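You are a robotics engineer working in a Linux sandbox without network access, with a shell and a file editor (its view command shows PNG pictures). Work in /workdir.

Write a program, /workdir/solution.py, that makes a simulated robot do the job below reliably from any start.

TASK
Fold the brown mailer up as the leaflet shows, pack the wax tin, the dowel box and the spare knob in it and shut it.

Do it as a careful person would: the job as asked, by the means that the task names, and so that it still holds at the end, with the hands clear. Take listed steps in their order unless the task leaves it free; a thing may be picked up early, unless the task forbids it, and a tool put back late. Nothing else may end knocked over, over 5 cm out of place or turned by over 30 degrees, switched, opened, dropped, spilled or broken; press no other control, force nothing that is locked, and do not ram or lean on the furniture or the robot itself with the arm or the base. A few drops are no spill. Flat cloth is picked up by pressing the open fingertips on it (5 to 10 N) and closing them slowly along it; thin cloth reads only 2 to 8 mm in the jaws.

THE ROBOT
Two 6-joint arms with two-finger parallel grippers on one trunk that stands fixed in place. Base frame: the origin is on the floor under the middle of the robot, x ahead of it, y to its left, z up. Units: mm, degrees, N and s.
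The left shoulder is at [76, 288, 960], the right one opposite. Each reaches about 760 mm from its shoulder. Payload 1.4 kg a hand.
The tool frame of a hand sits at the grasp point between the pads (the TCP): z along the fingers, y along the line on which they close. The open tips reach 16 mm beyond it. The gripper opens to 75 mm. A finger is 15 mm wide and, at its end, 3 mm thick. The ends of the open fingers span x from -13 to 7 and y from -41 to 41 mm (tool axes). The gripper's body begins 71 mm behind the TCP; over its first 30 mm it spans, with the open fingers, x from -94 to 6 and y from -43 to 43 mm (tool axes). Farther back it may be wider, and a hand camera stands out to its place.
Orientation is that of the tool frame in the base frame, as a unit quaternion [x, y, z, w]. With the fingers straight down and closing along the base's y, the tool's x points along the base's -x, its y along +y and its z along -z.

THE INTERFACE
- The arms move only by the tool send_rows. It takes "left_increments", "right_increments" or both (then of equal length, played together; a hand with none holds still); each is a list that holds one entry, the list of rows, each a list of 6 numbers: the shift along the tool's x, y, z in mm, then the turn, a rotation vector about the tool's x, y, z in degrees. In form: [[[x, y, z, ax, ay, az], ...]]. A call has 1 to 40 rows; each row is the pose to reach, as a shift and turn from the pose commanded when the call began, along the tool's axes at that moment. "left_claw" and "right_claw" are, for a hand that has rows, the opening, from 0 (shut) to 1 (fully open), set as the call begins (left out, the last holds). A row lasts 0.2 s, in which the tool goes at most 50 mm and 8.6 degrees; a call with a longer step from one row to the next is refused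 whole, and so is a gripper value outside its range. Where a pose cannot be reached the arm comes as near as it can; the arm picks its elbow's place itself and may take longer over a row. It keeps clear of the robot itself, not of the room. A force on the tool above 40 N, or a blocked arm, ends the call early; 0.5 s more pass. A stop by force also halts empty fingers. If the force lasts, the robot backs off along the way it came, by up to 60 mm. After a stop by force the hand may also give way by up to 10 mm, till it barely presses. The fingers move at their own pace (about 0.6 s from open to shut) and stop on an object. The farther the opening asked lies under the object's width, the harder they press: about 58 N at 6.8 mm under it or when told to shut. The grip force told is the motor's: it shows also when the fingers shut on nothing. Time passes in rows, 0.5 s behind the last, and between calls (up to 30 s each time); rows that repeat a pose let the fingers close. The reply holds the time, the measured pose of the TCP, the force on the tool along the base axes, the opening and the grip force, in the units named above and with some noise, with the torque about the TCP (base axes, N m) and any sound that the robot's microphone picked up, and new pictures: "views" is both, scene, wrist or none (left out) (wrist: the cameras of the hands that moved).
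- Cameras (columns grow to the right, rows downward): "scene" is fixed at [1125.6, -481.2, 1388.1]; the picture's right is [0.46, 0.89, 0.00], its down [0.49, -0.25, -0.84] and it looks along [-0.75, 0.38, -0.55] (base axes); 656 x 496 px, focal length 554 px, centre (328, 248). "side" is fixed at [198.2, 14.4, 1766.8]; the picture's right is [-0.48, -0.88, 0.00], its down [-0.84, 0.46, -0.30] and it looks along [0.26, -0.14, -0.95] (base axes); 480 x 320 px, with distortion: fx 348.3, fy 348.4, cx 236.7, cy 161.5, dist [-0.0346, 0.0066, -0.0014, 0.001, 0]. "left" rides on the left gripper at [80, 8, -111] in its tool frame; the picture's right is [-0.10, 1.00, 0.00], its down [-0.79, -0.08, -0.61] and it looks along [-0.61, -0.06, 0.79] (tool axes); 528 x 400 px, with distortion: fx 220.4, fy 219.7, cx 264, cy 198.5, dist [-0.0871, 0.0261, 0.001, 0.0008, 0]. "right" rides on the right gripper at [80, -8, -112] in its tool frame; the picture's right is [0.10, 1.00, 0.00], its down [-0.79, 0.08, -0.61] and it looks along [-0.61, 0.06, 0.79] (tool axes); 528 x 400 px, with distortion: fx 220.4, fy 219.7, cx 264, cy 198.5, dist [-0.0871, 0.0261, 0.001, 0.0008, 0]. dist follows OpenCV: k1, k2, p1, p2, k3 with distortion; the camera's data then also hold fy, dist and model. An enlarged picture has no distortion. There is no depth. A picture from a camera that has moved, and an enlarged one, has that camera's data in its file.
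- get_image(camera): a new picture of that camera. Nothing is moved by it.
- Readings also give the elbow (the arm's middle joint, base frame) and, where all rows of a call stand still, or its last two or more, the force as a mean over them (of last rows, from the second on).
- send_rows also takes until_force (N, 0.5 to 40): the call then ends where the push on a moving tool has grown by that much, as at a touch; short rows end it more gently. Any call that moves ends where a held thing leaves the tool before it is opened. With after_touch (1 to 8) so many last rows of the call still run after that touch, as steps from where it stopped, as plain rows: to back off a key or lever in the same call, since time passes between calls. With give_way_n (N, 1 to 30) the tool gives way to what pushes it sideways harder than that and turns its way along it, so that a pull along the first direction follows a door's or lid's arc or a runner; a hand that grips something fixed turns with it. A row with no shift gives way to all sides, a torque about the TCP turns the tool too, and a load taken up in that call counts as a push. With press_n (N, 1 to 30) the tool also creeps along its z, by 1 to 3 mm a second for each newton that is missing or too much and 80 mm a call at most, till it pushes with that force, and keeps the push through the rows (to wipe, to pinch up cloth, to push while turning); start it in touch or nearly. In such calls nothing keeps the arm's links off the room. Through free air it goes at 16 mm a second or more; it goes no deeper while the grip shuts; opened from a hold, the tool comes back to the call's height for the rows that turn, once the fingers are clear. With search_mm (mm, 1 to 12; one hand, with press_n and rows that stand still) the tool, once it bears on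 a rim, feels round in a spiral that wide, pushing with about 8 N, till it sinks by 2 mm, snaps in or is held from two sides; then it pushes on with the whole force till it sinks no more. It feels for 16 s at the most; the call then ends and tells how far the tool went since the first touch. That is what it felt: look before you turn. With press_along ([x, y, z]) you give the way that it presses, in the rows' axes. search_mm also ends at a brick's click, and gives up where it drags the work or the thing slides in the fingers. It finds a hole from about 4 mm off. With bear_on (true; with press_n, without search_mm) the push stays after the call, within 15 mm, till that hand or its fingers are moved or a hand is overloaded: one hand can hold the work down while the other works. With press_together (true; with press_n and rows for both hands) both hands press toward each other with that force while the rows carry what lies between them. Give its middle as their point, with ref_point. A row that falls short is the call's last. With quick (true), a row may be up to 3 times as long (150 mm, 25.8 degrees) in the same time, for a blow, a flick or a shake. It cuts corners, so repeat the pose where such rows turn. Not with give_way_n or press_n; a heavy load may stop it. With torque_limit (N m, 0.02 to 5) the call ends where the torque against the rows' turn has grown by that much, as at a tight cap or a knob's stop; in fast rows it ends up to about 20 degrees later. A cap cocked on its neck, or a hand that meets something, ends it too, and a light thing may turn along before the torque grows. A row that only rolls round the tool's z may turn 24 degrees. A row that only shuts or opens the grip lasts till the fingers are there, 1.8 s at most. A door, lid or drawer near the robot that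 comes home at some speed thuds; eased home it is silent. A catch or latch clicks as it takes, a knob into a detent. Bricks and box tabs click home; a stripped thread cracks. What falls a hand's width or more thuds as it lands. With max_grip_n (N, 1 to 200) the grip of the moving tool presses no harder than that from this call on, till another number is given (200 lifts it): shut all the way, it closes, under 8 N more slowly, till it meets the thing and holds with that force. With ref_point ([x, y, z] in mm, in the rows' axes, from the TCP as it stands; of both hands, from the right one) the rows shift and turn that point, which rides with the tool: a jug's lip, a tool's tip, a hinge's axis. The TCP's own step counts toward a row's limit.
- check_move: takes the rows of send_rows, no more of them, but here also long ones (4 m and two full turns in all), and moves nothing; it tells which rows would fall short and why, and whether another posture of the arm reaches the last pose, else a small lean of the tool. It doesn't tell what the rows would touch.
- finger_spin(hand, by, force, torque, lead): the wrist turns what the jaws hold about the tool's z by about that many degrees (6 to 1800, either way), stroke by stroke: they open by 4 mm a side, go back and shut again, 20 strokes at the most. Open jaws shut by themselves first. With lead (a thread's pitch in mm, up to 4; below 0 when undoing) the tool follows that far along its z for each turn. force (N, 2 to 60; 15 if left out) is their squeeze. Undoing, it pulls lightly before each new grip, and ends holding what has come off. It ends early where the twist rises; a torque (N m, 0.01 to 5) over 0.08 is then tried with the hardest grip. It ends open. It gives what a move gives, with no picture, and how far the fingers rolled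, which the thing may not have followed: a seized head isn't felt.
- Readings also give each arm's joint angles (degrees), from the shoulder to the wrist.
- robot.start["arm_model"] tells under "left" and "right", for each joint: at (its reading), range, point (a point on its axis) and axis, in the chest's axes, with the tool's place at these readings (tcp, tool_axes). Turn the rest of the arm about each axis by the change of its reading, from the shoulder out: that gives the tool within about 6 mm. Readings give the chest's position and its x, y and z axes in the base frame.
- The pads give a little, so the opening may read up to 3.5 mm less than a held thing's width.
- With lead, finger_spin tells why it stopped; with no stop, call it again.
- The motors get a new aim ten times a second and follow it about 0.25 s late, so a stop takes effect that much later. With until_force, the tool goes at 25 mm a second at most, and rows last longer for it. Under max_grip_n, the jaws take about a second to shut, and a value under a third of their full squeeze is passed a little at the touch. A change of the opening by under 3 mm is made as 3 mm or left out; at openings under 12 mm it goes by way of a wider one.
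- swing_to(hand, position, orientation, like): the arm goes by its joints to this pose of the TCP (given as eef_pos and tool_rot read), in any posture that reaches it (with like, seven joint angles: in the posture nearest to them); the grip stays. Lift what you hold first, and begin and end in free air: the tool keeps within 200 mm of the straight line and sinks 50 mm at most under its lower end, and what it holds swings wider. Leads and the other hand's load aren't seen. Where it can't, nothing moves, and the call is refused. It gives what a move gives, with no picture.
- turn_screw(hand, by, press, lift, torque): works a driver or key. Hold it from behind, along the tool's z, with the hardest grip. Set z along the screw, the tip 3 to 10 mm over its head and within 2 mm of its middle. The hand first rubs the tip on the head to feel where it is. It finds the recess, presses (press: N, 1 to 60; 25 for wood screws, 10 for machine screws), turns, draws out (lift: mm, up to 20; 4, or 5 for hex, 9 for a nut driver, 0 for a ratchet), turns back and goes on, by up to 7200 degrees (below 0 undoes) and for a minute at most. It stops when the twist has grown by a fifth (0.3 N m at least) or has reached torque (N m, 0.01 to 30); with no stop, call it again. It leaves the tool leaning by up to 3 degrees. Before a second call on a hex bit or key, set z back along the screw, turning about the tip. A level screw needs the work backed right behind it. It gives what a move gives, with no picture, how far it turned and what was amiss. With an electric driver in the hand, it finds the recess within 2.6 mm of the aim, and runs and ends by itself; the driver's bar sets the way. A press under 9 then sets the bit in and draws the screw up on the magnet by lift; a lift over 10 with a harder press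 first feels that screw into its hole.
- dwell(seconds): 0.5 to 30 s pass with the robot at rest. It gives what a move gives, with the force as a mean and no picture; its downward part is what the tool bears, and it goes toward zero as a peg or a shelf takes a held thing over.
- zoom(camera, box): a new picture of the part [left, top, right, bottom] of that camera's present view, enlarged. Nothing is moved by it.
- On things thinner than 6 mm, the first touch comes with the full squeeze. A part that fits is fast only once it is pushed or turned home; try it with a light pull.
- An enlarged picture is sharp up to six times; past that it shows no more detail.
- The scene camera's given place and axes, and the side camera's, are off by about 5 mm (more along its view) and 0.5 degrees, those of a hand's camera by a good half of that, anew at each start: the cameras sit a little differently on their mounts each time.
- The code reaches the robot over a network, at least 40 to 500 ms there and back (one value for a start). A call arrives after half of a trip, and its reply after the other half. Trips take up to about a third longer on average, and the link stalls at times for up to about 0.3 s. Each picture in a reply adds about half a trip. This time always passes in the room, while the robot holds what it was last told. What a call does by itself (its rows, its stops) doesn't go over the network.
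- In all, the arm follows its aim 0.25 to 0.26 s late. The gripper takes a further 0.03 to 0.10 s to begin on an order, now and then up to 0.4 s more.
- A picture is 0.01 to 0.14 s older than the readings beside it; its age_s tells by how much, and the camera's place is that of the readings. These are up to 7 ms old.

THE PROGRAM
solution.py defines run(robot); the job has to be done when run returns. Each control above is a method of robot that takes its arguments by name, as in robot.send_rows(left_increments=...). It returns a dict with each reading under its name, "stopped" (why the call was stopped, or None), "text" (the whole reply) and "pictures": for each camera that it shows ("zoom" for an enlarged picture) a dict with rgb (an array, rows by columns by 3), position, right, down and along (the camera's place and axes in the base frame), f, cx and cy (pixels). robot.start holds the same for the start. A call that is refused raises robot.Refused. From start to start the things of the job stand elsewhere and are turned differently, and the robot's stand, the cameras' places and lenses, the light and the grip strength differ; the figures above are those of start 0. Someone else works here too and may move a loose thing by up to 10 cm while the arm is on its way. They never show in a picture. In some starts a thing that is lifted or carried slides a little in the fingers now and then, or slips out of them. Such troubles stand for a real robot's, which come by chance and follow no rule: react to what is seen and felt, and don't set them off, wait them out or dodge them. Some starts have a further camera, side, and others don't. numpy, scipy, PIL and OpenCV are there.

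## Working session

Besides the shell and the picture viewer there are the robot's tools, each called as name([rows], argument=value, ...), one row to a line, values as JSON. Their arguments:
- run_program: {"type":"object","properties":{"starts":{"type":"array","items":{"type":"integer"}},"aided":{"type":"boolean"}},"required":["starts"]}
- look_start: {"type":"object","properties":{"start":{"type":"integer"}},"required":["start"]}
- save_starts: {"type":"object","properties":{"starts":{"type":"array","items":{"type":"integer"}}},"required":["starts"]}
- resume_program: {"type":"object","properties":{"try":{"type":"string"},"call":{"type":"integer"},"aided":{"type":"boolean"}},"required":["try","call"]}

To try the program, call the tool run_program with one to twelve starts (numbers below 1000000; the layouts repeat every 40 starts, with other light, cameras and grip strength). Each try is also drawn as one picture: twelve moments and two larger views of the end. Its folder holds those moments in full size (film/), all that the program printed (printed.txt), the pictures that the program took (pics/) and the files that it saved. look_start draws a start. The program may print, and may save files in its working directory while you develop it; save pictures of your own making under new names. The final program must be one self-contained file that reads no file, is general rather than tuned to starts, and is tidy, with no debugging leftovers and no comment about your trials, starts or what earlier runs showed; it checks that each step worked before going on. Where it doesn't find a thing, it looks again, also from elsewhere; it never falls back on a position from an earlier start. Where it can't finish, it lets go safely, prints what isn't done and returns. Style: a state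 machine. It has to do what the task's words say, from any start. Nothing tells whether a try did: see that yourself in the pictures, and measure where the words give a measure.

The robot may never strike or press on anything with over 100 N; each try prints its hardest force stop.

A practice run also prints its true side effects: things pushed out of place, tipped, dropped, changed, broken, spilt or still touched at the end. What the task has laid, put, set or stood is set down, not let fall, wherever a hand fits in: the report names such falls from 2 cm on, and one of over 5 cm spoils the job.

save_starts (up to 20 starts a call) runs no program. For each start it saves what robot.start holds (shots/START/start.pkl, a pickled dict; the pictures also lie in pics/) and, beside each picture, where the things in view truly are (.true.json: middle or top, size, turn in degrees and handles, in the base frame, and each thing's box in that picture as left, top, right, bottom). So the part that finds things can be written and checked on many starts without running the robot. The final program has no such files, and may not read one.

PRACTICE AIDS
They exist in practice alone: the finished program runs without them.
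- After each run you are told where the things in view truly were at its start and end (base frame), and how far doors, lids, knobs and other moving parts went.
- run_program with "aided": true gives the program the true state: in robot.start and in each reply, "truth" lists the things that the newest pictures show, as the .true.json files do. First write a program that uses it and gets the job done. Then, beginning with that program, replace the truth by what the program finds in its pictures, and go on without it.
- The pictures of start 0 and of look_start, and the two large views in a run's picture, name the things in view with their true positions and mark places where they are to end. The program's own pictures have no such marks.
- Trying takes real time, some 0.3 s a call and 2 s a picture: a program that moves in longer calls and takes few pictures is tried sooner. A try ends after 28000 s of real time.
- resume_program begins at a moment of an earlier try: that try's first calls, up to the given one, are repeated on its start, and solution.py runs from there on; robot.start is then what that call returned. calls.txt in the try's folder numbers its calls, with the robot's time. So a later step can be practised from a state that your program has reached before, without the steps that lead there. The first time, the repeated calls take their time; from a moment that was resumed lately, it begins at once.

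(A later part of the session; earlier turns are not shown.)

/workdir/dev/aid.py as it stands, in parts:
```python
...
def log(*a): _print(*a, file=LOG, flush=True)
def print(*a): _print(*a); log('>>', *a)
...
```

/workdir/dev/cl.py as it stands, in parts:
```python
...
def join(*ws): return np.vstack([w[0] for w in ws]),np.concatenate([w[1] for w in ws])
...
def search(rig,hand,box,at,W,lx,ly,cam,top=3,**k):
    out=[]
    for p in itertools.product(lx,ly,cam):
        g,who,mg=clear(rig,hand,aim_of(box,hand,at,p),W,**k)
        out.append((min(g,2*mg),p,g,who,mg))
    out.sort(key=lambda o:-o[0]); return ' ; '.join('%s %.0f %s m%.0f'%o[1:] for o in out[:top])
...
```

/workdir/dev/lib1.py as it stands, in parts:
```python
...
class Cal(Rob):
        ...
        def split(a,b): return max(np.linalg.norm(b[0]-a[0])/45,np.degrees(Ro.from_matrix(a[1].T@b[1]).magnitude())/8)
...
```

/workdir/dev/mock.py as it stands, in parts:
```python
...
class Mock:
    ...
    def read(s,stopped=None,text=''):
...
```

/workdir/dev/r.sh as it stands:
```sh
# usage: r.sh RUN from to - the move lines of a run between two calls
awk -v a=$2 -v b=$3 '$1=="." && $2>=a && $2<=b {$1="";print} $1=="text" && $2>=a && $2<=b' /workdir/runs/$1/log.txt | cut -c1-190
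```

run_program(starts=[76,70,49,62,43,75], aided=true)

```text
start 76: the program ran to its end; ended at 1300 s after 735 calls; force stops 2, the hardest at 40 N; side effects: none; picture: runs/093_start76/film.png
truly, at the start (base frame, mm): brown mailer middle [274.0, -25.0, 741.0], turned -109.0 degrees; wax tin middle [357.0, 249.0, 750.0], turned -128.0 degrees; brown mailer inside top [278.0, -26.0, 742.0], turned -109.0 degrees; dowel box middle [391.0, -312.0, 750.0], turned -53.0 degrees; spare knob middle [511.0, -321.0, 751.0], turned -44.0 degrees; brown mailer left outer wall middle [314.0, 91.0, 741.0], turned to 0.0 degrees (shut 90.0, open 0.0); brown mailer front wall middle [196.0, 2.0, 741.0], turned to 0.0 degrees (shut 90.0, open 0.0); brown mailer left front ear middle [235.0, 113.0, 741.0], turned to -0.0 degrees (shut 90.0, open 0.0); brown mailer left wall top middle [323.0, 119.0, 741.0], turned to 0.0 degrees (shut 90.0, open 0.0); brown mailer back wall middle [353.0, -52.0, 741.0], turned to -0.0 degrees (shut 90.0, open 0.0); brown mailer left back ear middle [389.0, 60.0, 741.0], turned to 0.0 degrees (shut 90.0, open 0.0); brown mailer left inner wall middle [333.0, 146.0, 741.0], turned to 0.0 degrees (shut 90.0, open 0.0); brown mailer right back ear middle [313.0, -163.0, 741.0], turned to 0.0 degrees (shut 90.0, open 0.0); brown mailer right outer wall middle [234.0, -141.0, 741.0], turned to 0.0 degrees (shut 90.0, open 0.0); brown mailer right wall top middle [225.0, -169.0, 741.0], turned to 0.0 degrees (shut 90.0, open 0.0); brown mailer right inner wall middle [215.0, -196.0, 741.0], turned to 0.0 degrees (shut 90.0, open 0.0)
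truly, at the end (base frame, mm): brown mailer middle [369.0, 0.0, 741.0], turned -97.0 degrees; wax tin middle [384.0, 34.0, 752.0], turned -70.0 degrees; brown mailer inside top [373.0, -1.0, 742.0], turned -97.0 degrees; dowel box middle [359.0, -44.0, 752.0], turned -9.0 degrees; spare knob middle [347.0, 5.0, 753.0], turned -83.0 degrees; brown mailer right wall top middle [357.0, -93.0, 795.0], turned to 87.4 degrees (shut 90.0, open 0.0); brown mailer left wall top middle [381.0, 93.0, 795.0], turned to 87.1 degrees (shut 90.0, open 0.0); brown mailer right lid wing middle [357.0, -83.0, 773.0], turned to 99.8 degrees (shut 90.0, open 0.0); brown mailer right front ear middle [325.0, -89.0, 767.0], turned to 89.5 degrees (shut 90.0, open 0.0); brown mailer right outer wall middle [357.0, -95.0, 768.0], turned to 89.5 degrees (shut 90.0, open 0.0); brown mailer right inner wall middle [357.0, -90.0, 769.0], turned to 91.8 degrees (shut 90.0, open 0.0); brown mailer right back ear middle [388.0, -97.0, 766.0], turned to 89.5 degrees (shut 90.0, open 0.0); brown mailer left front ear middle [349.0, 97.0, 767.0], turned to 89.5 degrees (shut 90.0, open 0.0); brown mailer lid middle [369.0, 0.0, 793.0], turned to 90.7 degrees (shut 90.0, open 0.0); brown mailer left lid wing middle [378.0, 83.0, 773.0], turned to 100.1 degrees (shut 90.0, open 0.0); brown mailer left outer wall middle [381.0, 95.0, 768.0], turned to 89.5 degrees (shut 90.0, open 0.0)
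truly, parts that move: brown mailer left outer wall turns from 90 (shut) to 0 (open) degrees: 0 at the start, -0.2 to 90.5 on the way, 89.5 at the end; brown mailer front wall turns from 90 (shut) to 0 (open) degrees: 0 at the start, -21.7 to 145.6 on the way, 89 at the end; brown mailer left front ear turns from 90 (shut) to 0 (open) degrees: -0 at the start, -10.2 to 155.6 on the way, 89.5 at the end; brown mailer left wall top turns from 90 (shut) to 0 (open) degrees: 0 at the start, -0.3 to 103.1 on the way, 87.1 at the end; brown mailer back wall turns from 90 (shut) to 0 (open) degrees: -0 at the start, -0.1 to 142.8 on the way, 91.4 at the end; brown mailer left back ear turns from 90 (shut) to 0 (open) degrees: 0 at the start, 0 to 153.7 on the way, 89.5 at the end; brown mailer left inner wall turns from 90 (shut) to 0 (open) degrees: 0 at the start, 0 to 107.9 on the way, 92.1 at the end; brown mailer right back ear turns from 90 (shut) to 0 (open) degrees: 0 at the start, -2.4 to 150.1 on the way, 89.5 at the end
In "clear": a move was stopped (stopped in row 5 (left hand): the held thing left the tool; the commanded pose is now the measured one).
The mailer is folded, packed and shut.

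start 70: the program ran to its end; ended at 1105 s after 591 calls; force stops 1, the hardest at 40 N; side effects: none; picture: runs/093_start70/film.png
truly, at the start (base frame, mm): brown mailer middle [456.0, 119.0, 741.0], turned -145.0 degrees; wax tin middle [549.0, 402.0, 750.0], turned -121.0 degrees; brown mailer inside top [459.0, 116.0, 742.0], turned -145.0 degrees; dowel box middle [673.0, -289.0, 750.0], turned 166.0 degrees; spare knob middle [479.0, -194.0, 751.0], turned -40.0 degrees; brown mailer front wall middle [408.0, 187.0, 741.0], turned to 0.0 degrees (shut 90.0, open 0.0); brown mailer right front ear middle [313.0, 117.0, 741.0], turned to -0.0 degrees (shut 90.0, open 0.0); brown mailer right outer wall middle [356.0, 48.0, 741.0], turned to -0.0 degrees (shut 90.0, open 0.0); brown mailer right wall top middle [332.0, 31.0, 741.0], turned to -0.0 degrees (shut 90.0, open 0.0); brown mailer left front ear middle [505.0, 254.0, 741.0], turned to -0.0 degrees (shut 90.0, open 0.0); brown mailer right inner wall middle [309.0, 14.0, 741.0], turned to -0.0 degrees (shut 90.0, open 0.0); brown mailer back wall middle [505.0, 51.0, 741.0], turned to -0.0 degrees (shut 90.0, open 0.0); brown mailer left outer wall middle [557.0, 190.0, 741.0], turned to -0.0 degrees (shut 90.0, open 0.0); brown mailer right back ear middle [407.0, -16.0, 741.0], turned to 0.0 degrees (shut 90.0, open 0.0); brown mailer left wall top middle [580.0, 207.0, 741.0], turned to 0.0 degrees (shut 90.0, open 0.0); brown mailer left inner wall middle [604.0, 224.0, 741.0], turned to 0.0 degrees (shut 90.0, open 0.0)
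truly, at the end (base frame, mm): brown mailer middle [366.0, 2.0, 741.0], turned -99.0 degrees; wax tin middle [382.0, 35.0, 752.0], turned -100.0 degrees; brown mailer inside top [370.0, 2.0, 742.0], turned -99.0 degrees; dowel box middle [353.0, -40.0, 752.0], turned 172.0 degrees; spare knob middle [341.0, 9.0, 753.0], turned -77.0 degrees; brown mailer right wall top middle [352.0, -90.0, 795.0], turned to 87.7 degrees (shut 90.0, open 0.0); brown mailer left wall top middle [380.0, 95.0, 795.0], turned to 86.9 degrees (shut 90.0, open 0.0); brown mailer right lid wing middle [352.0, -80.0, 773.0], turned to 101.4 degrees (shut 90.0, open 0.0); brown mailer right front ear middle [320.0, -85.0, 767.0], turned to 89.5 degrees (shut 90.0, open 0.0); brown mailer right outer wall middle [352.0, -93.0, 768.0], turned to 89.5 degrees (shut 90.0, open 0.0); brown mailer right inner wall middle [352.0, -88.0, 769.0], turned to 91.5 degrees (shut 90.0, open 0.0); brown mailer left front ear middle [348.0, 100.0, 767.0], turned to 89.5 degrees (shut 90.0, open 0.0); brown mailer right back ear middle [382.0, -95.0, 766.0], turned to 89.5 degrees (shut 90.0, open 0.0); brown mailer left lid wing middle [377.0, 86.0, 773.0], turned to 99.2 degrees (shut 90.0, open 0.0); brown mailer left outer wall middle [380.0, 97.0, 768.0], turned to 89.5 degrees (shut 90.0, open 0.0); brown mailer left inner wall middle [380.0, 92.0, 769.0], turned to 92.3 degrees (shut 90.0, open 0.0)
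truly, parts that move: brown mailer front wall turns from 90 (shut) to 0 (open) degrees: 0 at the start, -23.9 to 145.9 on the way, 89.1 at the end; brown mailer right front ear turns from 90 (shut) to 0 (open) degrees: -0 at the start, -10.6 to 157.5 on the way, 89.5 at the end; brown mailer right outer wall turns from 90 (shut) to 0 (open) degrees: -0 at the start, -2 to 90.5 on the way, 89.5 at the end; brown mailer right wall top turns from 90 (shut) to 0 (open) degrees: -0 at the start, -0.5 to 102.4 on the way, 87.7 at the end; brown mailer left front ear turns from 90 (shut) to 0 (open) degrees: -0 at the start, -10.6 to 152.8 on the way, 89.5 at the end; brown mailer right inner wall turns from 90 (shut) to 0 (open) degrees: -0 at the start, -0 to 107.7 on the way, 91.5 at the end; brown mailer back wall turns from 90 (shut) to 0 (open) degrees: -0 at the start, -0 to 143.3 on the way, 91.4 at the end; brown mailer left outer wall turns from 90 (shut) to 0 (open) degrees: -0 at the start, -0.8 to 90.5 on the way, 89.5 at the end
In "clear": a move was stopped (stopped in row 6 (right hand): the held thing left the tool; the commanded pose is now the measured one).
The mailer is folded, packed and shut.

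start 49: the program ran to its end; ended at 1290 s after 651 calls; force stops 1, the hardest at 40 N; side effects: none; picture: runs/093_start49/film.png
truly, at the start (base frame, mm): brown mailer middle [321.0, 111.0, 741.0], turned -61.0 degrees; wax tin middle [451.0, 451.0, 750.0], turned 166.0 degrees; brown mailer inside top [325.0, 113.0, 742.0], turned -61.0 degrees; dowel box middle [268.0, -310.0, 750.0], turned -151.0 degrees; spare knob middle [451.0, -114.0, 751.0], turned 59.0 degrees; brown mailer right front ear middle [306.0, -31.0, 741.0], turned to -0.0 degrees (shut 90.0, open 0.0); brown mailer right inner wall middle [408.0, -48.0, 741.0], turned to 0.0 degrees (shut 90.0, open 0.0); brown mailer right wall top middle [394.0, -23.0, 741.0], turned to 0.0 degrees (shut 90.0, open 0.0); brown mailer right outer wall middle [380.0, 3.0, 741.0], turned to -0.0 degrees (shut 90.0, open 0.0); brown mailer left outer wall middle [263.0, 219.0, 741.0], turned to -0.0 degrees (shut 90.0, open 0.0); brown mailer left wall top middle [249.0, 245.0, 741.0], turned to 0.0 degrees (shut 90.0, open 0.0); brown mailer left front ear middle [193.0, 176.0, 741.0], turned to -0.0 degrees (shut 90.0, open 0.0); brown mailer left back ear middle [336.0, 254.0, 741.0], turned to 0.0 degrees (shut 90.0, open 0.0); brown mailer front wall middle [249.0, 72.0, 741.0], turned to 0.0 degrees (shut 90.0, open 0.0); brown mailer left inner wall middle [235.0, 270.0, 741.0], turned to 0.0 degrees (shut 90.0, open 0.0); brown mailer back wall middle [394.0, 151.0, 741.0], turned to -0.0 degrees (shut 90.0, open 0.0)
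truly, at the end (base frame, mm): brown mailer middle [370.0, -1.0, 741.0], turned -98.0 degrees; wax tin middle [388.0, 31.0, 752.0], turned -173.0 degrees; brown mailer inside top [374.0, -2.0, 742.0], turned -98.0 degrees; dowel box middle [357.0, -44.0, 752.0], turned -6.0 degrees; spare knob middle [348.0, 4.0, 753.0], turned 6.0 degrees; brown mailer right wall top middle [357.0, -94.0, 795.0], turned to 93.6 degrees (shut 90.0, open 0.0); brown mailer left wall top middle [382.0, 91.0, 795.0], turned to 88.3 degrees (shut 90.0, open 0.0); brown mailer right front ear middle [326.0, -90.0, 767.0], turned to 89.5 degrees (shut 90.0, open 0.0); brown mailer right lid wing middle [357.0, -85.0, 773.0], turned to 99.6 degrees (shut 90.0, open 0.0); brown mailer right outer wall middle [357.0, -97.0, 768.0], turned to 89.5 degrees (shut 90.0, open 0.0); brown mailer right inner wall middle [358.0, -92.0, 768.0], turned to 85.6 degrees (shut 90.0, open 0.0); brown mailer right back ear middle [388.0, -98.0, 766.0], turned to 89.5 degrees (shut 90.0, open 0.0); brown mailer left front ear middle [350.0, 96.0, 767.0], turned to 89.5 degrees (shut 90.0, open 0.0); brown mailer left lid wing middle [379.0, 81.0, 773.0], turned to 102.4 degrees (shut 90.0, open 0.0); brown mailer lid middle [369.0, -1.0, 793.0], turned to 90.8 degrees (shut 90.0, open 0.0); brown mailer left outer wall middle [382.0, 94.0, 768.0], turned to 89.5 degrees (shut 90.0, open 0.0)
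truly, parts that move: brown mailer right front ear turns from 90 (shut) to 0 (open) degrees: -0 at the start, -14.2 to 158.9 on the way, 89.5 at the end; brown mailer right inner wall turns from 90 (shut) to 0 (open) degrees: 0 at the start, 0 to 107.7 on the way, 85.6 at the end; brown mailer right wall top turns from 90 (shut) to 0 (open) degrees: 0 at the start, -0.6 to 100.9 on the way, 93.6 at the end; brown mailer right outer wall turns from 90 (shut) to 0 (open) degrees: -0 at the start, -2.5 to 90.4 on the way, 89.5 at the end; brown mailer left outer wall turns from 90 (shut) to 0 (open) degrees: -0 at the start, -4 to 90.5 on the way, 89.5 at the end; brown mailer left wall top turns from 90 (shut) to 0 (open) degrees: 0 at the start, -0.1 to 100.9 on the way, 88.3 at the end; brown mailer left front ear turns from 90 (shut) to 0 (open) degrees: -0 at the start, -14.2 to 154.6 on the way, 89.5 at the end; brown mailer left back ear turns from 90 (shut) to 0 (open) degrees: 0 at the start, 0 to 151 on the way, 89.5 at the end
The mailer is folded, packed and shut.

start 62: the program ran to its end; ended at 1293 s after 577 calls; force stops 1, the hardest at 40 N; side effects: none; picture: runs/093_start62/film.png
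truly, at the start (base frame, mm): brown mailer middle [360.0, -5.0, 741.0], turned -88.0 degrees; wax tin middle [550.0, 217.0, 750.0], turned 31.0 degrees; brown mailer inside top [364.0, -5.0, 742.0], turned -88.0 degrees; dowel box middle [420.0, -356.0, 750.0], turned -15.0 degrees; spare knob middle [497.0, -207.0, 751.0], turned -28.0 degrees; brown mailer left inner wall middle [352.0, 176.0, 741.0], turned to 0.0 degrees (shut 90.0, open 0.0); brown mailer left wall top middle [354.0, 147.0, 741.0], turned to 0.0 degrees (shut 90.0, open 0.0); brown mailer right inner wall middle [368.0, -186.0, 741.0], turned to 0.0 degrees (shut 90.0, open 0.0); brown mailer left outer wall middle [355.0, 118.0, 741.0], turned to 0.0 degrees (shut 90.0, open 0.0); brown mailer left back ear middle [436.0, 116.0, 741.0], turned to 0.0 degrees (shut 90.0, open 0.0); brown mailer left front ear middle [274.0, 109.0, 741.0], turned to -0.0 degrees (shut 90.0, open 0.0); brown mailer right wall top middle [366.0, -157.0, 741.0], turned to 0.0 degrees (shut 90.0, open 0.0)
truly, at the end (base frame, mm): brown mailer middle [385.0, 7.0, 741.0], turned -94.0 degrees; wax tin middle [401.0, 42.0, 752.0], turned 56.0 degrees; brown mailer inside top [389.0, 7.0, 742.0], turned -94.0 degrees; dowel box middle [381.0, -37.0, 752.0], turned -4.0 degrees; spare knob middle [362.0, 9.0, 753.0], turned -64.0 degrees; brown mailer right wall top middle [378.0, -86.0, 795.0], turned to 87.2 degrees (shut 90.0, open 0.0); brown mailer left wall top middle [391.0, 101.0, 795.0], turned to 87.7 degrees (shut 90.0, open 0.0); brown mailer right front ear middle [346.0, -84.0, 767.0], turned to 89.5 degrees (shut 90.0, open 0.0); brown mailer right lid wing middle [377.0, -76.0, 773.0], turned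 to 101.8 degrees (shut 90.0, open 0.0); brown mailer right outer wall middle [378.0, -89.0, 768.0], turned to 89.5 degrees (shut 90.0, open 0.0); brown mailer right inner wall middle [378.0, -83.0, 769.0], turned to 92.1 degrees (shut 90.0, open 0.0); brown mailer right back ear middle [409.0, -88.0, 766.0], turned to 89.5 degrees (shut 90.0, open 0.0); brown mailer left front ear middle [360.0, 103.0, 767.0], turned to 89.5 degrees (shut 90.0, open 0.0); brown mailer lid middle [385.0, 7.0, 793.0], turned to 91.0 degrees (shut 90.0, open 0.0); brown mailer left lid wing middle [389.0, 90.0, 773.0], turned to 102.2 degrees (shut 90.0, open 0.0); brown mailer left outer wall middle [391.0, 103.0, 768.0], turned to 89.5 degrees (shut 90.0, open 0.0)
truly, parts that move: brown mailer left inner wall turns from 90 (shut) to 0 (open) degrees: 0 at the start, 0 to 108.3 on the way, 92.3 at the end; brown mailer left wall top turns from 90 (shut) to 0 (open) degrees: 0 at the start, -0.1 to 103.5 on the way, 87.7 at the end; brown mailer right inner wall turns from 90 (shut) to 0 (open) degrees: 0 at the start, 0 to 106.2 on the way, 92.1 at the end; brown mailer left outer wall turns from 90 (shut) to 0 (open) degrees: 0 at the start, -1.2 to 90.5 on the way, 89.5 at the end; brown mailer left back ear turns from 90 (shut) to 0 (open) degrees: 0 at the start, 0 to 153.2 on the way, 89.5 at the end; brown mailer left front ear turns from 90 (shut) to 0 (open) degrees: -0 at the start, -19.3 to 156.8 on the way, 89.5 at the end; brown mailer right wall top turns from 90 (shut) to 0 (open) degrees: 0 at the start, -0.4 to 100.9 on the way, 87.2 at the end; brown mailer right front ear turns from 90 (shut) to 0 (open) degrees: -0 at the start, -19.3 to 153.4 on the way, 89.5 at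 the end
The mailer is folded, packed and shut.

start 43: the program ran to its end; ended at 1137 s after 537 calls; force stops 1, the hardest at 40 N; side effects: none; picture: runs/093_start43/film.png
truly, at the start (base frame, mm): brown mailer middle [489.0, -19.0, 741.0], turned -82.0 degrees; wax tin middle [566.0, 342.0, 750.0], turned -134.0 degrees; brown mailer inside top [493.0, -18.0, 742.0], turned -82.0 degrees; dowel box middle [570.0, -324.0, 750.0], turned -114.0 degrees; spare knob middle [504.0, -441.0, 751.0], turned 94.0 degrees; brown mailer right front ear middle [426.0, -147.0, 741.0], turned to -0.0 degrees (shut 90.0, open 0.0); brown mailer left front ear middle [392.0, 86.0, 741.0], turned to -0.0 degrees (shut 90.0, open 0.0); brown mailer right wall top middle [511.0, -169.0, 741.0], turned to 0.0 degrees (shut 90.0, open 0.0); brown mailer right outer wall middle [507.0, -140.0, 741.0], turned to 0.0 degrees (shut 90.0, open 0.0); brown mailer right inner wall middle [515.0, -198.0, 741.0], turned to 0.0 degrees (shut 90.0, open 0.0); brown mailer front wall middle [408.0, -31.0, 741.0], turned to 0.0 degrees (shut 90.0, open 0.0); brown mailer left wall top middle [468.0, 132.0, 741.0], turned to 0.0 degrees (shut 90.0, open 0.0); brown mailer left outer wall middle [472.0, 103.0, 741.0], turned to 0.0 degrees (shut 90.0, open 0.0); brown mailer left inner wall middle [463.0, 161.0, 741.0], turned to 0.0 degrees (shut 90.0, open 0.0); brown mailer right back ear middle [587.0, -124.0, 741.0], turned to 0.0 degrees (shut 90.0, open 0.0); brown mailer left back ear middle [553.0, 110.0, 741.0], turned to 0.0 degrees (shut 90.0, open 0.0)
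truly, at the end (base frame, mm): brown mailer middle [378.0, -2.0, 741.0], turned -97.0 degrees; wax tin middle [394.0, 32.0, 752.0], turned -112.0 degrees; brown mailer inside top [382.0, -3.0, 742.0], turned -97.0 degrees; dowel box middle [368.0, -44.0, 752.0], turned 172.0 degrees; spare knob middle [355.0, 2.0, 753.0], turned 56.0 degrees; brown mailer right wall top middle [366.0, -95.0, 795.0], turned to 87.4 degrees (shut 90.0, open 0.0); brown mailer left wall top middle [390.0, 91.0, 795.0], turned to 87.8 degrees (shut 90.0, open 0.0); brown mailer right front ear middle [335.0, -91.0, 767.0], turned to 89.5 degrees (shut 90.0, open 0.0); brown mailer right lid wing middle [366.0, -85.0, 773.0], turned to 101.5 degrees (shut 90.0, open 0.0); brown mailer right outer wall middle [366.0, -97.0, 768.0], turned to 89.5 degrees (shut 90.0, open 0.0); brown mailer right inner wall middle [366.0, -92.0, 769.0], turned to 92.2 degrees (shut 90.0, open 0.0); brown mailer right back ear middle [397.0, -99.0, 766.0], turned to 89.5 degrees (shut 90.0, open 0.0); brown mailer left front ear middle [358.0, 95.0, 767.0], turned to 89.5 degrees (shut 90.0, open 0.0); brown mailer lid middle [378.0, -2.0, 793.0], turned to 90.8 degrees (shut 90.0, open 0.0); brown mailer left lid wing middle [387.0, 82.0, 773.0], turned to 99.2 degrees (shut 90.0, open 0.0); brown mailer left outer wall middle [390.0, 93.0, 768.0], turned to 89.5 degrees (shut 90.0, open 0.0)
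truly, parts that move: brown mailer right front ear turns from 90 (shut) to 0 (open) degrees: -0 at the start, -6.4 to 155.9 on the way, 89.5 at the end; brown mailer left front ear turns from 90 (shut) to 0 (open) degrees: -0 at the start, -6.4 to 156.4 on the way, 89.5 at the end; brown mailer right wall top turns from 90 (shut) to 0 (open) degrees: 0 at the start, -0.5 to 101.6 on the way, 87.4 at the end; brown mailer right outer wall turns from 90 (shut) to 0 (open) degrees: 0 at the start, -2.1 to 90.3 on the way, 89.5 at the end; brown mailer right inner wall turns from 90 (shut) to 0 (open) degrees: 0 at the start, 0 to 106.3 on the way, 92.2 at the end; brown mailer front wall turns from 90 (shut) to 0 (open) degrees: 0 at the start, -23.5 to 143.7 on the way, 89.1 at the end; brown mailer left wall top turns from 90 (shut) to 0 (open) degrees: 0 at the start, -0.1 to 103.5 on the way, 87.8 at the end; brown mailer left outer wall turns from 90 (shut) to 0 (open) degrees: 0 at the start, -0.1 to 90.5 on the way, 89.5 at the end
The mailer is folded, packed and shut.

start 75: the program ran to its end; ended at 1060 s after 577 calls; force stops 0; side effects: none; picture: runs/093_start75/film.png
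truly, at the start (base frame, mm): brown mailer middle [454.0, -87.0, 741.0], turned -55.0 degrees; wax tin middle [466.0, 198.0, 750.0], turned -98.0 degrees; brown mailer inside top [458.0, -84.0, 742.0], turned -55.0 degrees; dowel box middle [640.0, -363.0, 750.0], turned 53.0 degrees; spare knob middle [418.0, -357.0, 751.0], turned 85.0 degrees; brown mailer left front ear middle [320.0, -36.0, 741.0], turned to -0.0 degrees (shut 90.0, open 0.0); brown mailer left inner wall middle [352.0, 62.0, 741.0], turned to 0.0 degrees (shut 90.0, open 0.0); brown mailer left wall top middle [368.0, 39.0, 741.0], turned to 0.0 degrees (shut 90.0, open 0.0); brown mailer left outer wall middle [385.0, 15.0, 741.0], turned to -0.0 degrees (shut 90.0, open 0.0); brown mailer front wall middle [386.0, -134.0, 741.0], turned to 0.0 degrees (shut 90.0, open 0.0); brown mailer left back ear middle [455.0, 57.0, 741.0], turned to 0.0 degrees (shut 90.0, open 0.0); brown mailer right front ear middle [454.0, -230.0, 741.0], turned to -0.0 degrees (shut 90.0, open 0.0); brown mailer back wall middle [523.0, -40.0, 741.0], turned to -0.0 degrees (shut 90.0, open 0.0); brown mailer left lid wing middle [531.0, 96.0, 741.0], turned to 0.0 degrees (shut 90.0, open 0.0); brown mailer right outer wall middle [524.0, -188.0, 741.0], turned to -0.0 degrees (shut 90.0, open 0.0); brown mailer right wall top middle [541.0, -212.0, 741.0], turned to 0.0 degrees (shut 90.0, open 0.0)
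truly, at the end (base frame, mm): brown mailer middle [382.0, 5.0, 741.0], turned -99.0 degrees; wax tin middle [397.0, 39.0, 752.0], turned -78.0 degrees; brown mailer inside top [386.0, 5.0, 742.0], turned -99.0 degrees; dowel box middle [376.0, -37.0, 752.0], turned -8.0 degrees; spare knob middle [360.0, 12.0, 753.0], turned 45.0 degrees; brown mailer right wall top middle [368.0, -88.0, 795.0], turned to 87.5 degrees (shut 90.0, open 0.0); brown mailer left wall top middle [396.0, 98.0, 795.0], turned to 88.0 degrees (shut 90.0, open 0.0); brown mailer right front ear middle [336.0, -83.0, 767.0], turned to 89.5 degrees (shut 90.0, open 0.0); brown mailer right lid wing middle [368.0, -78.0, 773.0], turned to 98.6 degrees (shut 90.0, open 0.0); brown mailer right outer wall middle [368.0, -90.0, 768.0], turned to 89.5 degrees (shut 90.0, open 0.0); brown mailer right inner wall middle [368.0, -85.0, 769.0], turned to 91.7 degrees (shut 90.0, open 0.0); brown mailer left front ear middle [365.0, 102.0, 767.0], turned to 89.5 degrees (shut 90.0, open 0.0); brown mailer right back ear middle [398.0, -92.0, 766.0], turned to 89.5 degrees (shut 90.0, open 0.0); brown mailer left lid wing middle [393.0, 88.0, 773.0], turned to 102.4 degrees (shut 90.0, open 0.0); brown mailer lid middle [382.0, 5.0, 793.0], turned to 90.7 degrees (shut 90.0, open 0.0); brown mailer left outer wall middle [396.0, 100.0, 768.0], turned to 89.5 degrees (shut 90.0, open 0.0)
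truly, parts that move: brown mailer left front ear turns from 90 (shut) to 0 (open) degrees: -0 at the start, -14.6 to 156.4 on the way, 89.5 at the end; brown mailer left inner wall turns from 90 (shut) to 0 (open) degrees: 0 at the start, 0 to 107.9 on the way, 91.2 at the end; brown mailer left wall top turns from 90 (shut) to 0 (open) degrees: 0 at the start, -0.1 to 102.5 on the way, 88 at the end; brown mailer left outer wall turns from 90 (shut) to 0 (open) degrees: -0 at the start, -0.1 to 90.5 on the way, 89.5 at the end; brown mailer front wall turns from 90 (shut) to 0 (open) degrees: 0 at the start, -23.5 to 147.8 on the way, 89 at the end; brown mailer left back ear turns from 90 (shut) to 0 (open) degrees: 0 at the start, 0 to 153.9 on the way, 89.5 at the end; brown mailer right front ear turns from 90 (shut) to 0 (open) degrees: -0 at the start, -14.6 to 155.7 on the way, 89.5 at the end; brown mailer back wall turns from 90 (shut) to 0 (open) degrees: -0 at the start, -0.5 to 143.1 on the way, 91.4 at the end
In "pack": a move was stopped (stopped in row 8 (right hand): the held thing left the tool; the commanded pose is now the measured one).
The mailer is folded, packed and shut.
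```

```bash
cd /workdir && cat > dev/st3.py <<'EOF'
import glob,re,sys
from collections import Counter
for d in sorted(glob.glob('/workdir/runs/'+sys.argv[1]+'_start*')):
    try: L=open(d+'/log.txt').read().split('\n')
    except: continue
    c=Counter(l.split()[1] for l in L if l.startswith('STATE'))
    stops=[L[i+1].split()[1:3] for i,l in enumerate(L) if 'passed its limit' in l and l.startswith('   text')]
    print(d[14:],' '.join('%s%d'%(k[:2]+k[6:7]*('_' in k),v) for k,v in c.items() if k not in('survey',)),*[':'.join(s) for s in stops],'lowq',sum(1 for l in L if re.search(r' q(-|0\.[0-4])',l)))
EOF
python dev/st3.py '09[23]'; sh dev/r.sh 093_start62 186 215
```

```text
092_start70 ca1 cl4 al3 lowq 0
092_start74 ca1 cl4 al1 raf3 rab1 tu1 sq_1 ea2 si3 pa3 wi3 tu1 sh1 316:latch_side.go lowq 0
092_start76 ca1 cl4 al20 lowq 20
092_start77 ca1 cl4 al6 raf5 rab1 tu1 sq_1 ea2 si4 pa4 wi2 tu1 sh1 lowq 0
092_start78 ca1 cl4 al2 raf6 rab1 tu1 sq_1 ea2 si2 pa3 wi3 tu1 sh1 188:pry_front.go lowq 0
092_start79 ca1 cl4 al3 raf5 rab1 tu1 sq_1 ea2 si2 pa3 wi2 tu1 sh2 188:pry_front.go lowq 0
092_start80 ca1 cl4 al2 raf3 rab1 tu1 sq_1 ea2 si3 pa3 wi3 tu1 sh1 lowq 0
093_start43 ca1 cl3 al4 raf3 rab1 tu1 sq_1 ea2 si2 pa3 wi3 tu1 sh1 340:latch_side.go lowq 0
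093_start49 ca1 cl3 al6 raf6 rab1 tu1 sq_1 ea2 si3 pa3 wi3 tu1 sh1 411:latch_side.go lowq 0
093_start62 ca1 cl4 al4 raf5 rab1 tu1 sq_1 ea2 si2 pa3 wi3 tu1 sh1 214:pry_front.go lowq 0
093_start70 ca1 cl5 al3 raf4 rab1 tu1 sq_1 ea2 si2 pa3 wi3 tu1 sh1 398:latch_side.go lowq 0
093_start75 ca1 cl4 al4 raf4 rab1 tu1 sq_1 ea2 si2 pa4 wi2 tu1 sh1 lowq 0
093_start76 ca1 cl5 al13 raf4 rab1 tu1 sq_1 ea2 si2 pa3 wi3 tu1 sh1 400:push_front.go 544:latch_side.go lowq 4
 191 span_front.press_down l w75 e[ 0 -1 1] F[-2 1 0]
 192 span_front.press_down l w74 e[ 0 -2 -3] F[-4 2 22]
 193 span_front.grip l w68 e[ 1 -3 -2] F[ 2 0 22]
 194 pry_front.go l w67 e[ 1 0 -3] F[-2 2 26]
 195 pry_front.go l w67 e[-1 0 -3] F[ 0 3 27]
 196 pry_front.go l w66 e[-3 0 -3] F[ 0 1 27]
 197 pry_front.go l w57 e[-1 0 -4] F[ 4 3 17]
 198 pry_front.go l w50 e[-1 -1 -6] F[ 4 4 18]
 199 pry_front.go l w23 e[-15 -7 -15] F[ 1 1 17]
 200 pry_front.shift l w75 e[2 0 0] F[ 1 1 -1]
 201 pry_front.go l w75 e[0 0 0] F[-2 1 -2]
 208 span_front.press_down l w75 e[0 0 0] F[-2 2 0]
 209 span_front.press_down l w74 e[ 0 -2 -3] F[-7 2 21]
 210 span_front.grip l w66 e[ 2 -2 -2] F[-1 2 22]
 211 pry_front.go l w66 e[ 0 0 -3] F[-1 2 25]
 212 pry_front.go l w65 e[-1 0 -2] F[ 0 2 25]
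 213 pry_front.go l w63 e[-3 0 -3] F[ 0 3 25]
   text 214 stopped in row 2 (left hand): the force on the tool passed its limit at 40 N (the readings are from after the stop); the commanded pose is now the mea
 214 pry_front.go l w59 e[0 0 0] F[-1 1 0]
 215 pry_front.shift l w74 e[-3 -1 -5] F[ 0 0 -2]
```

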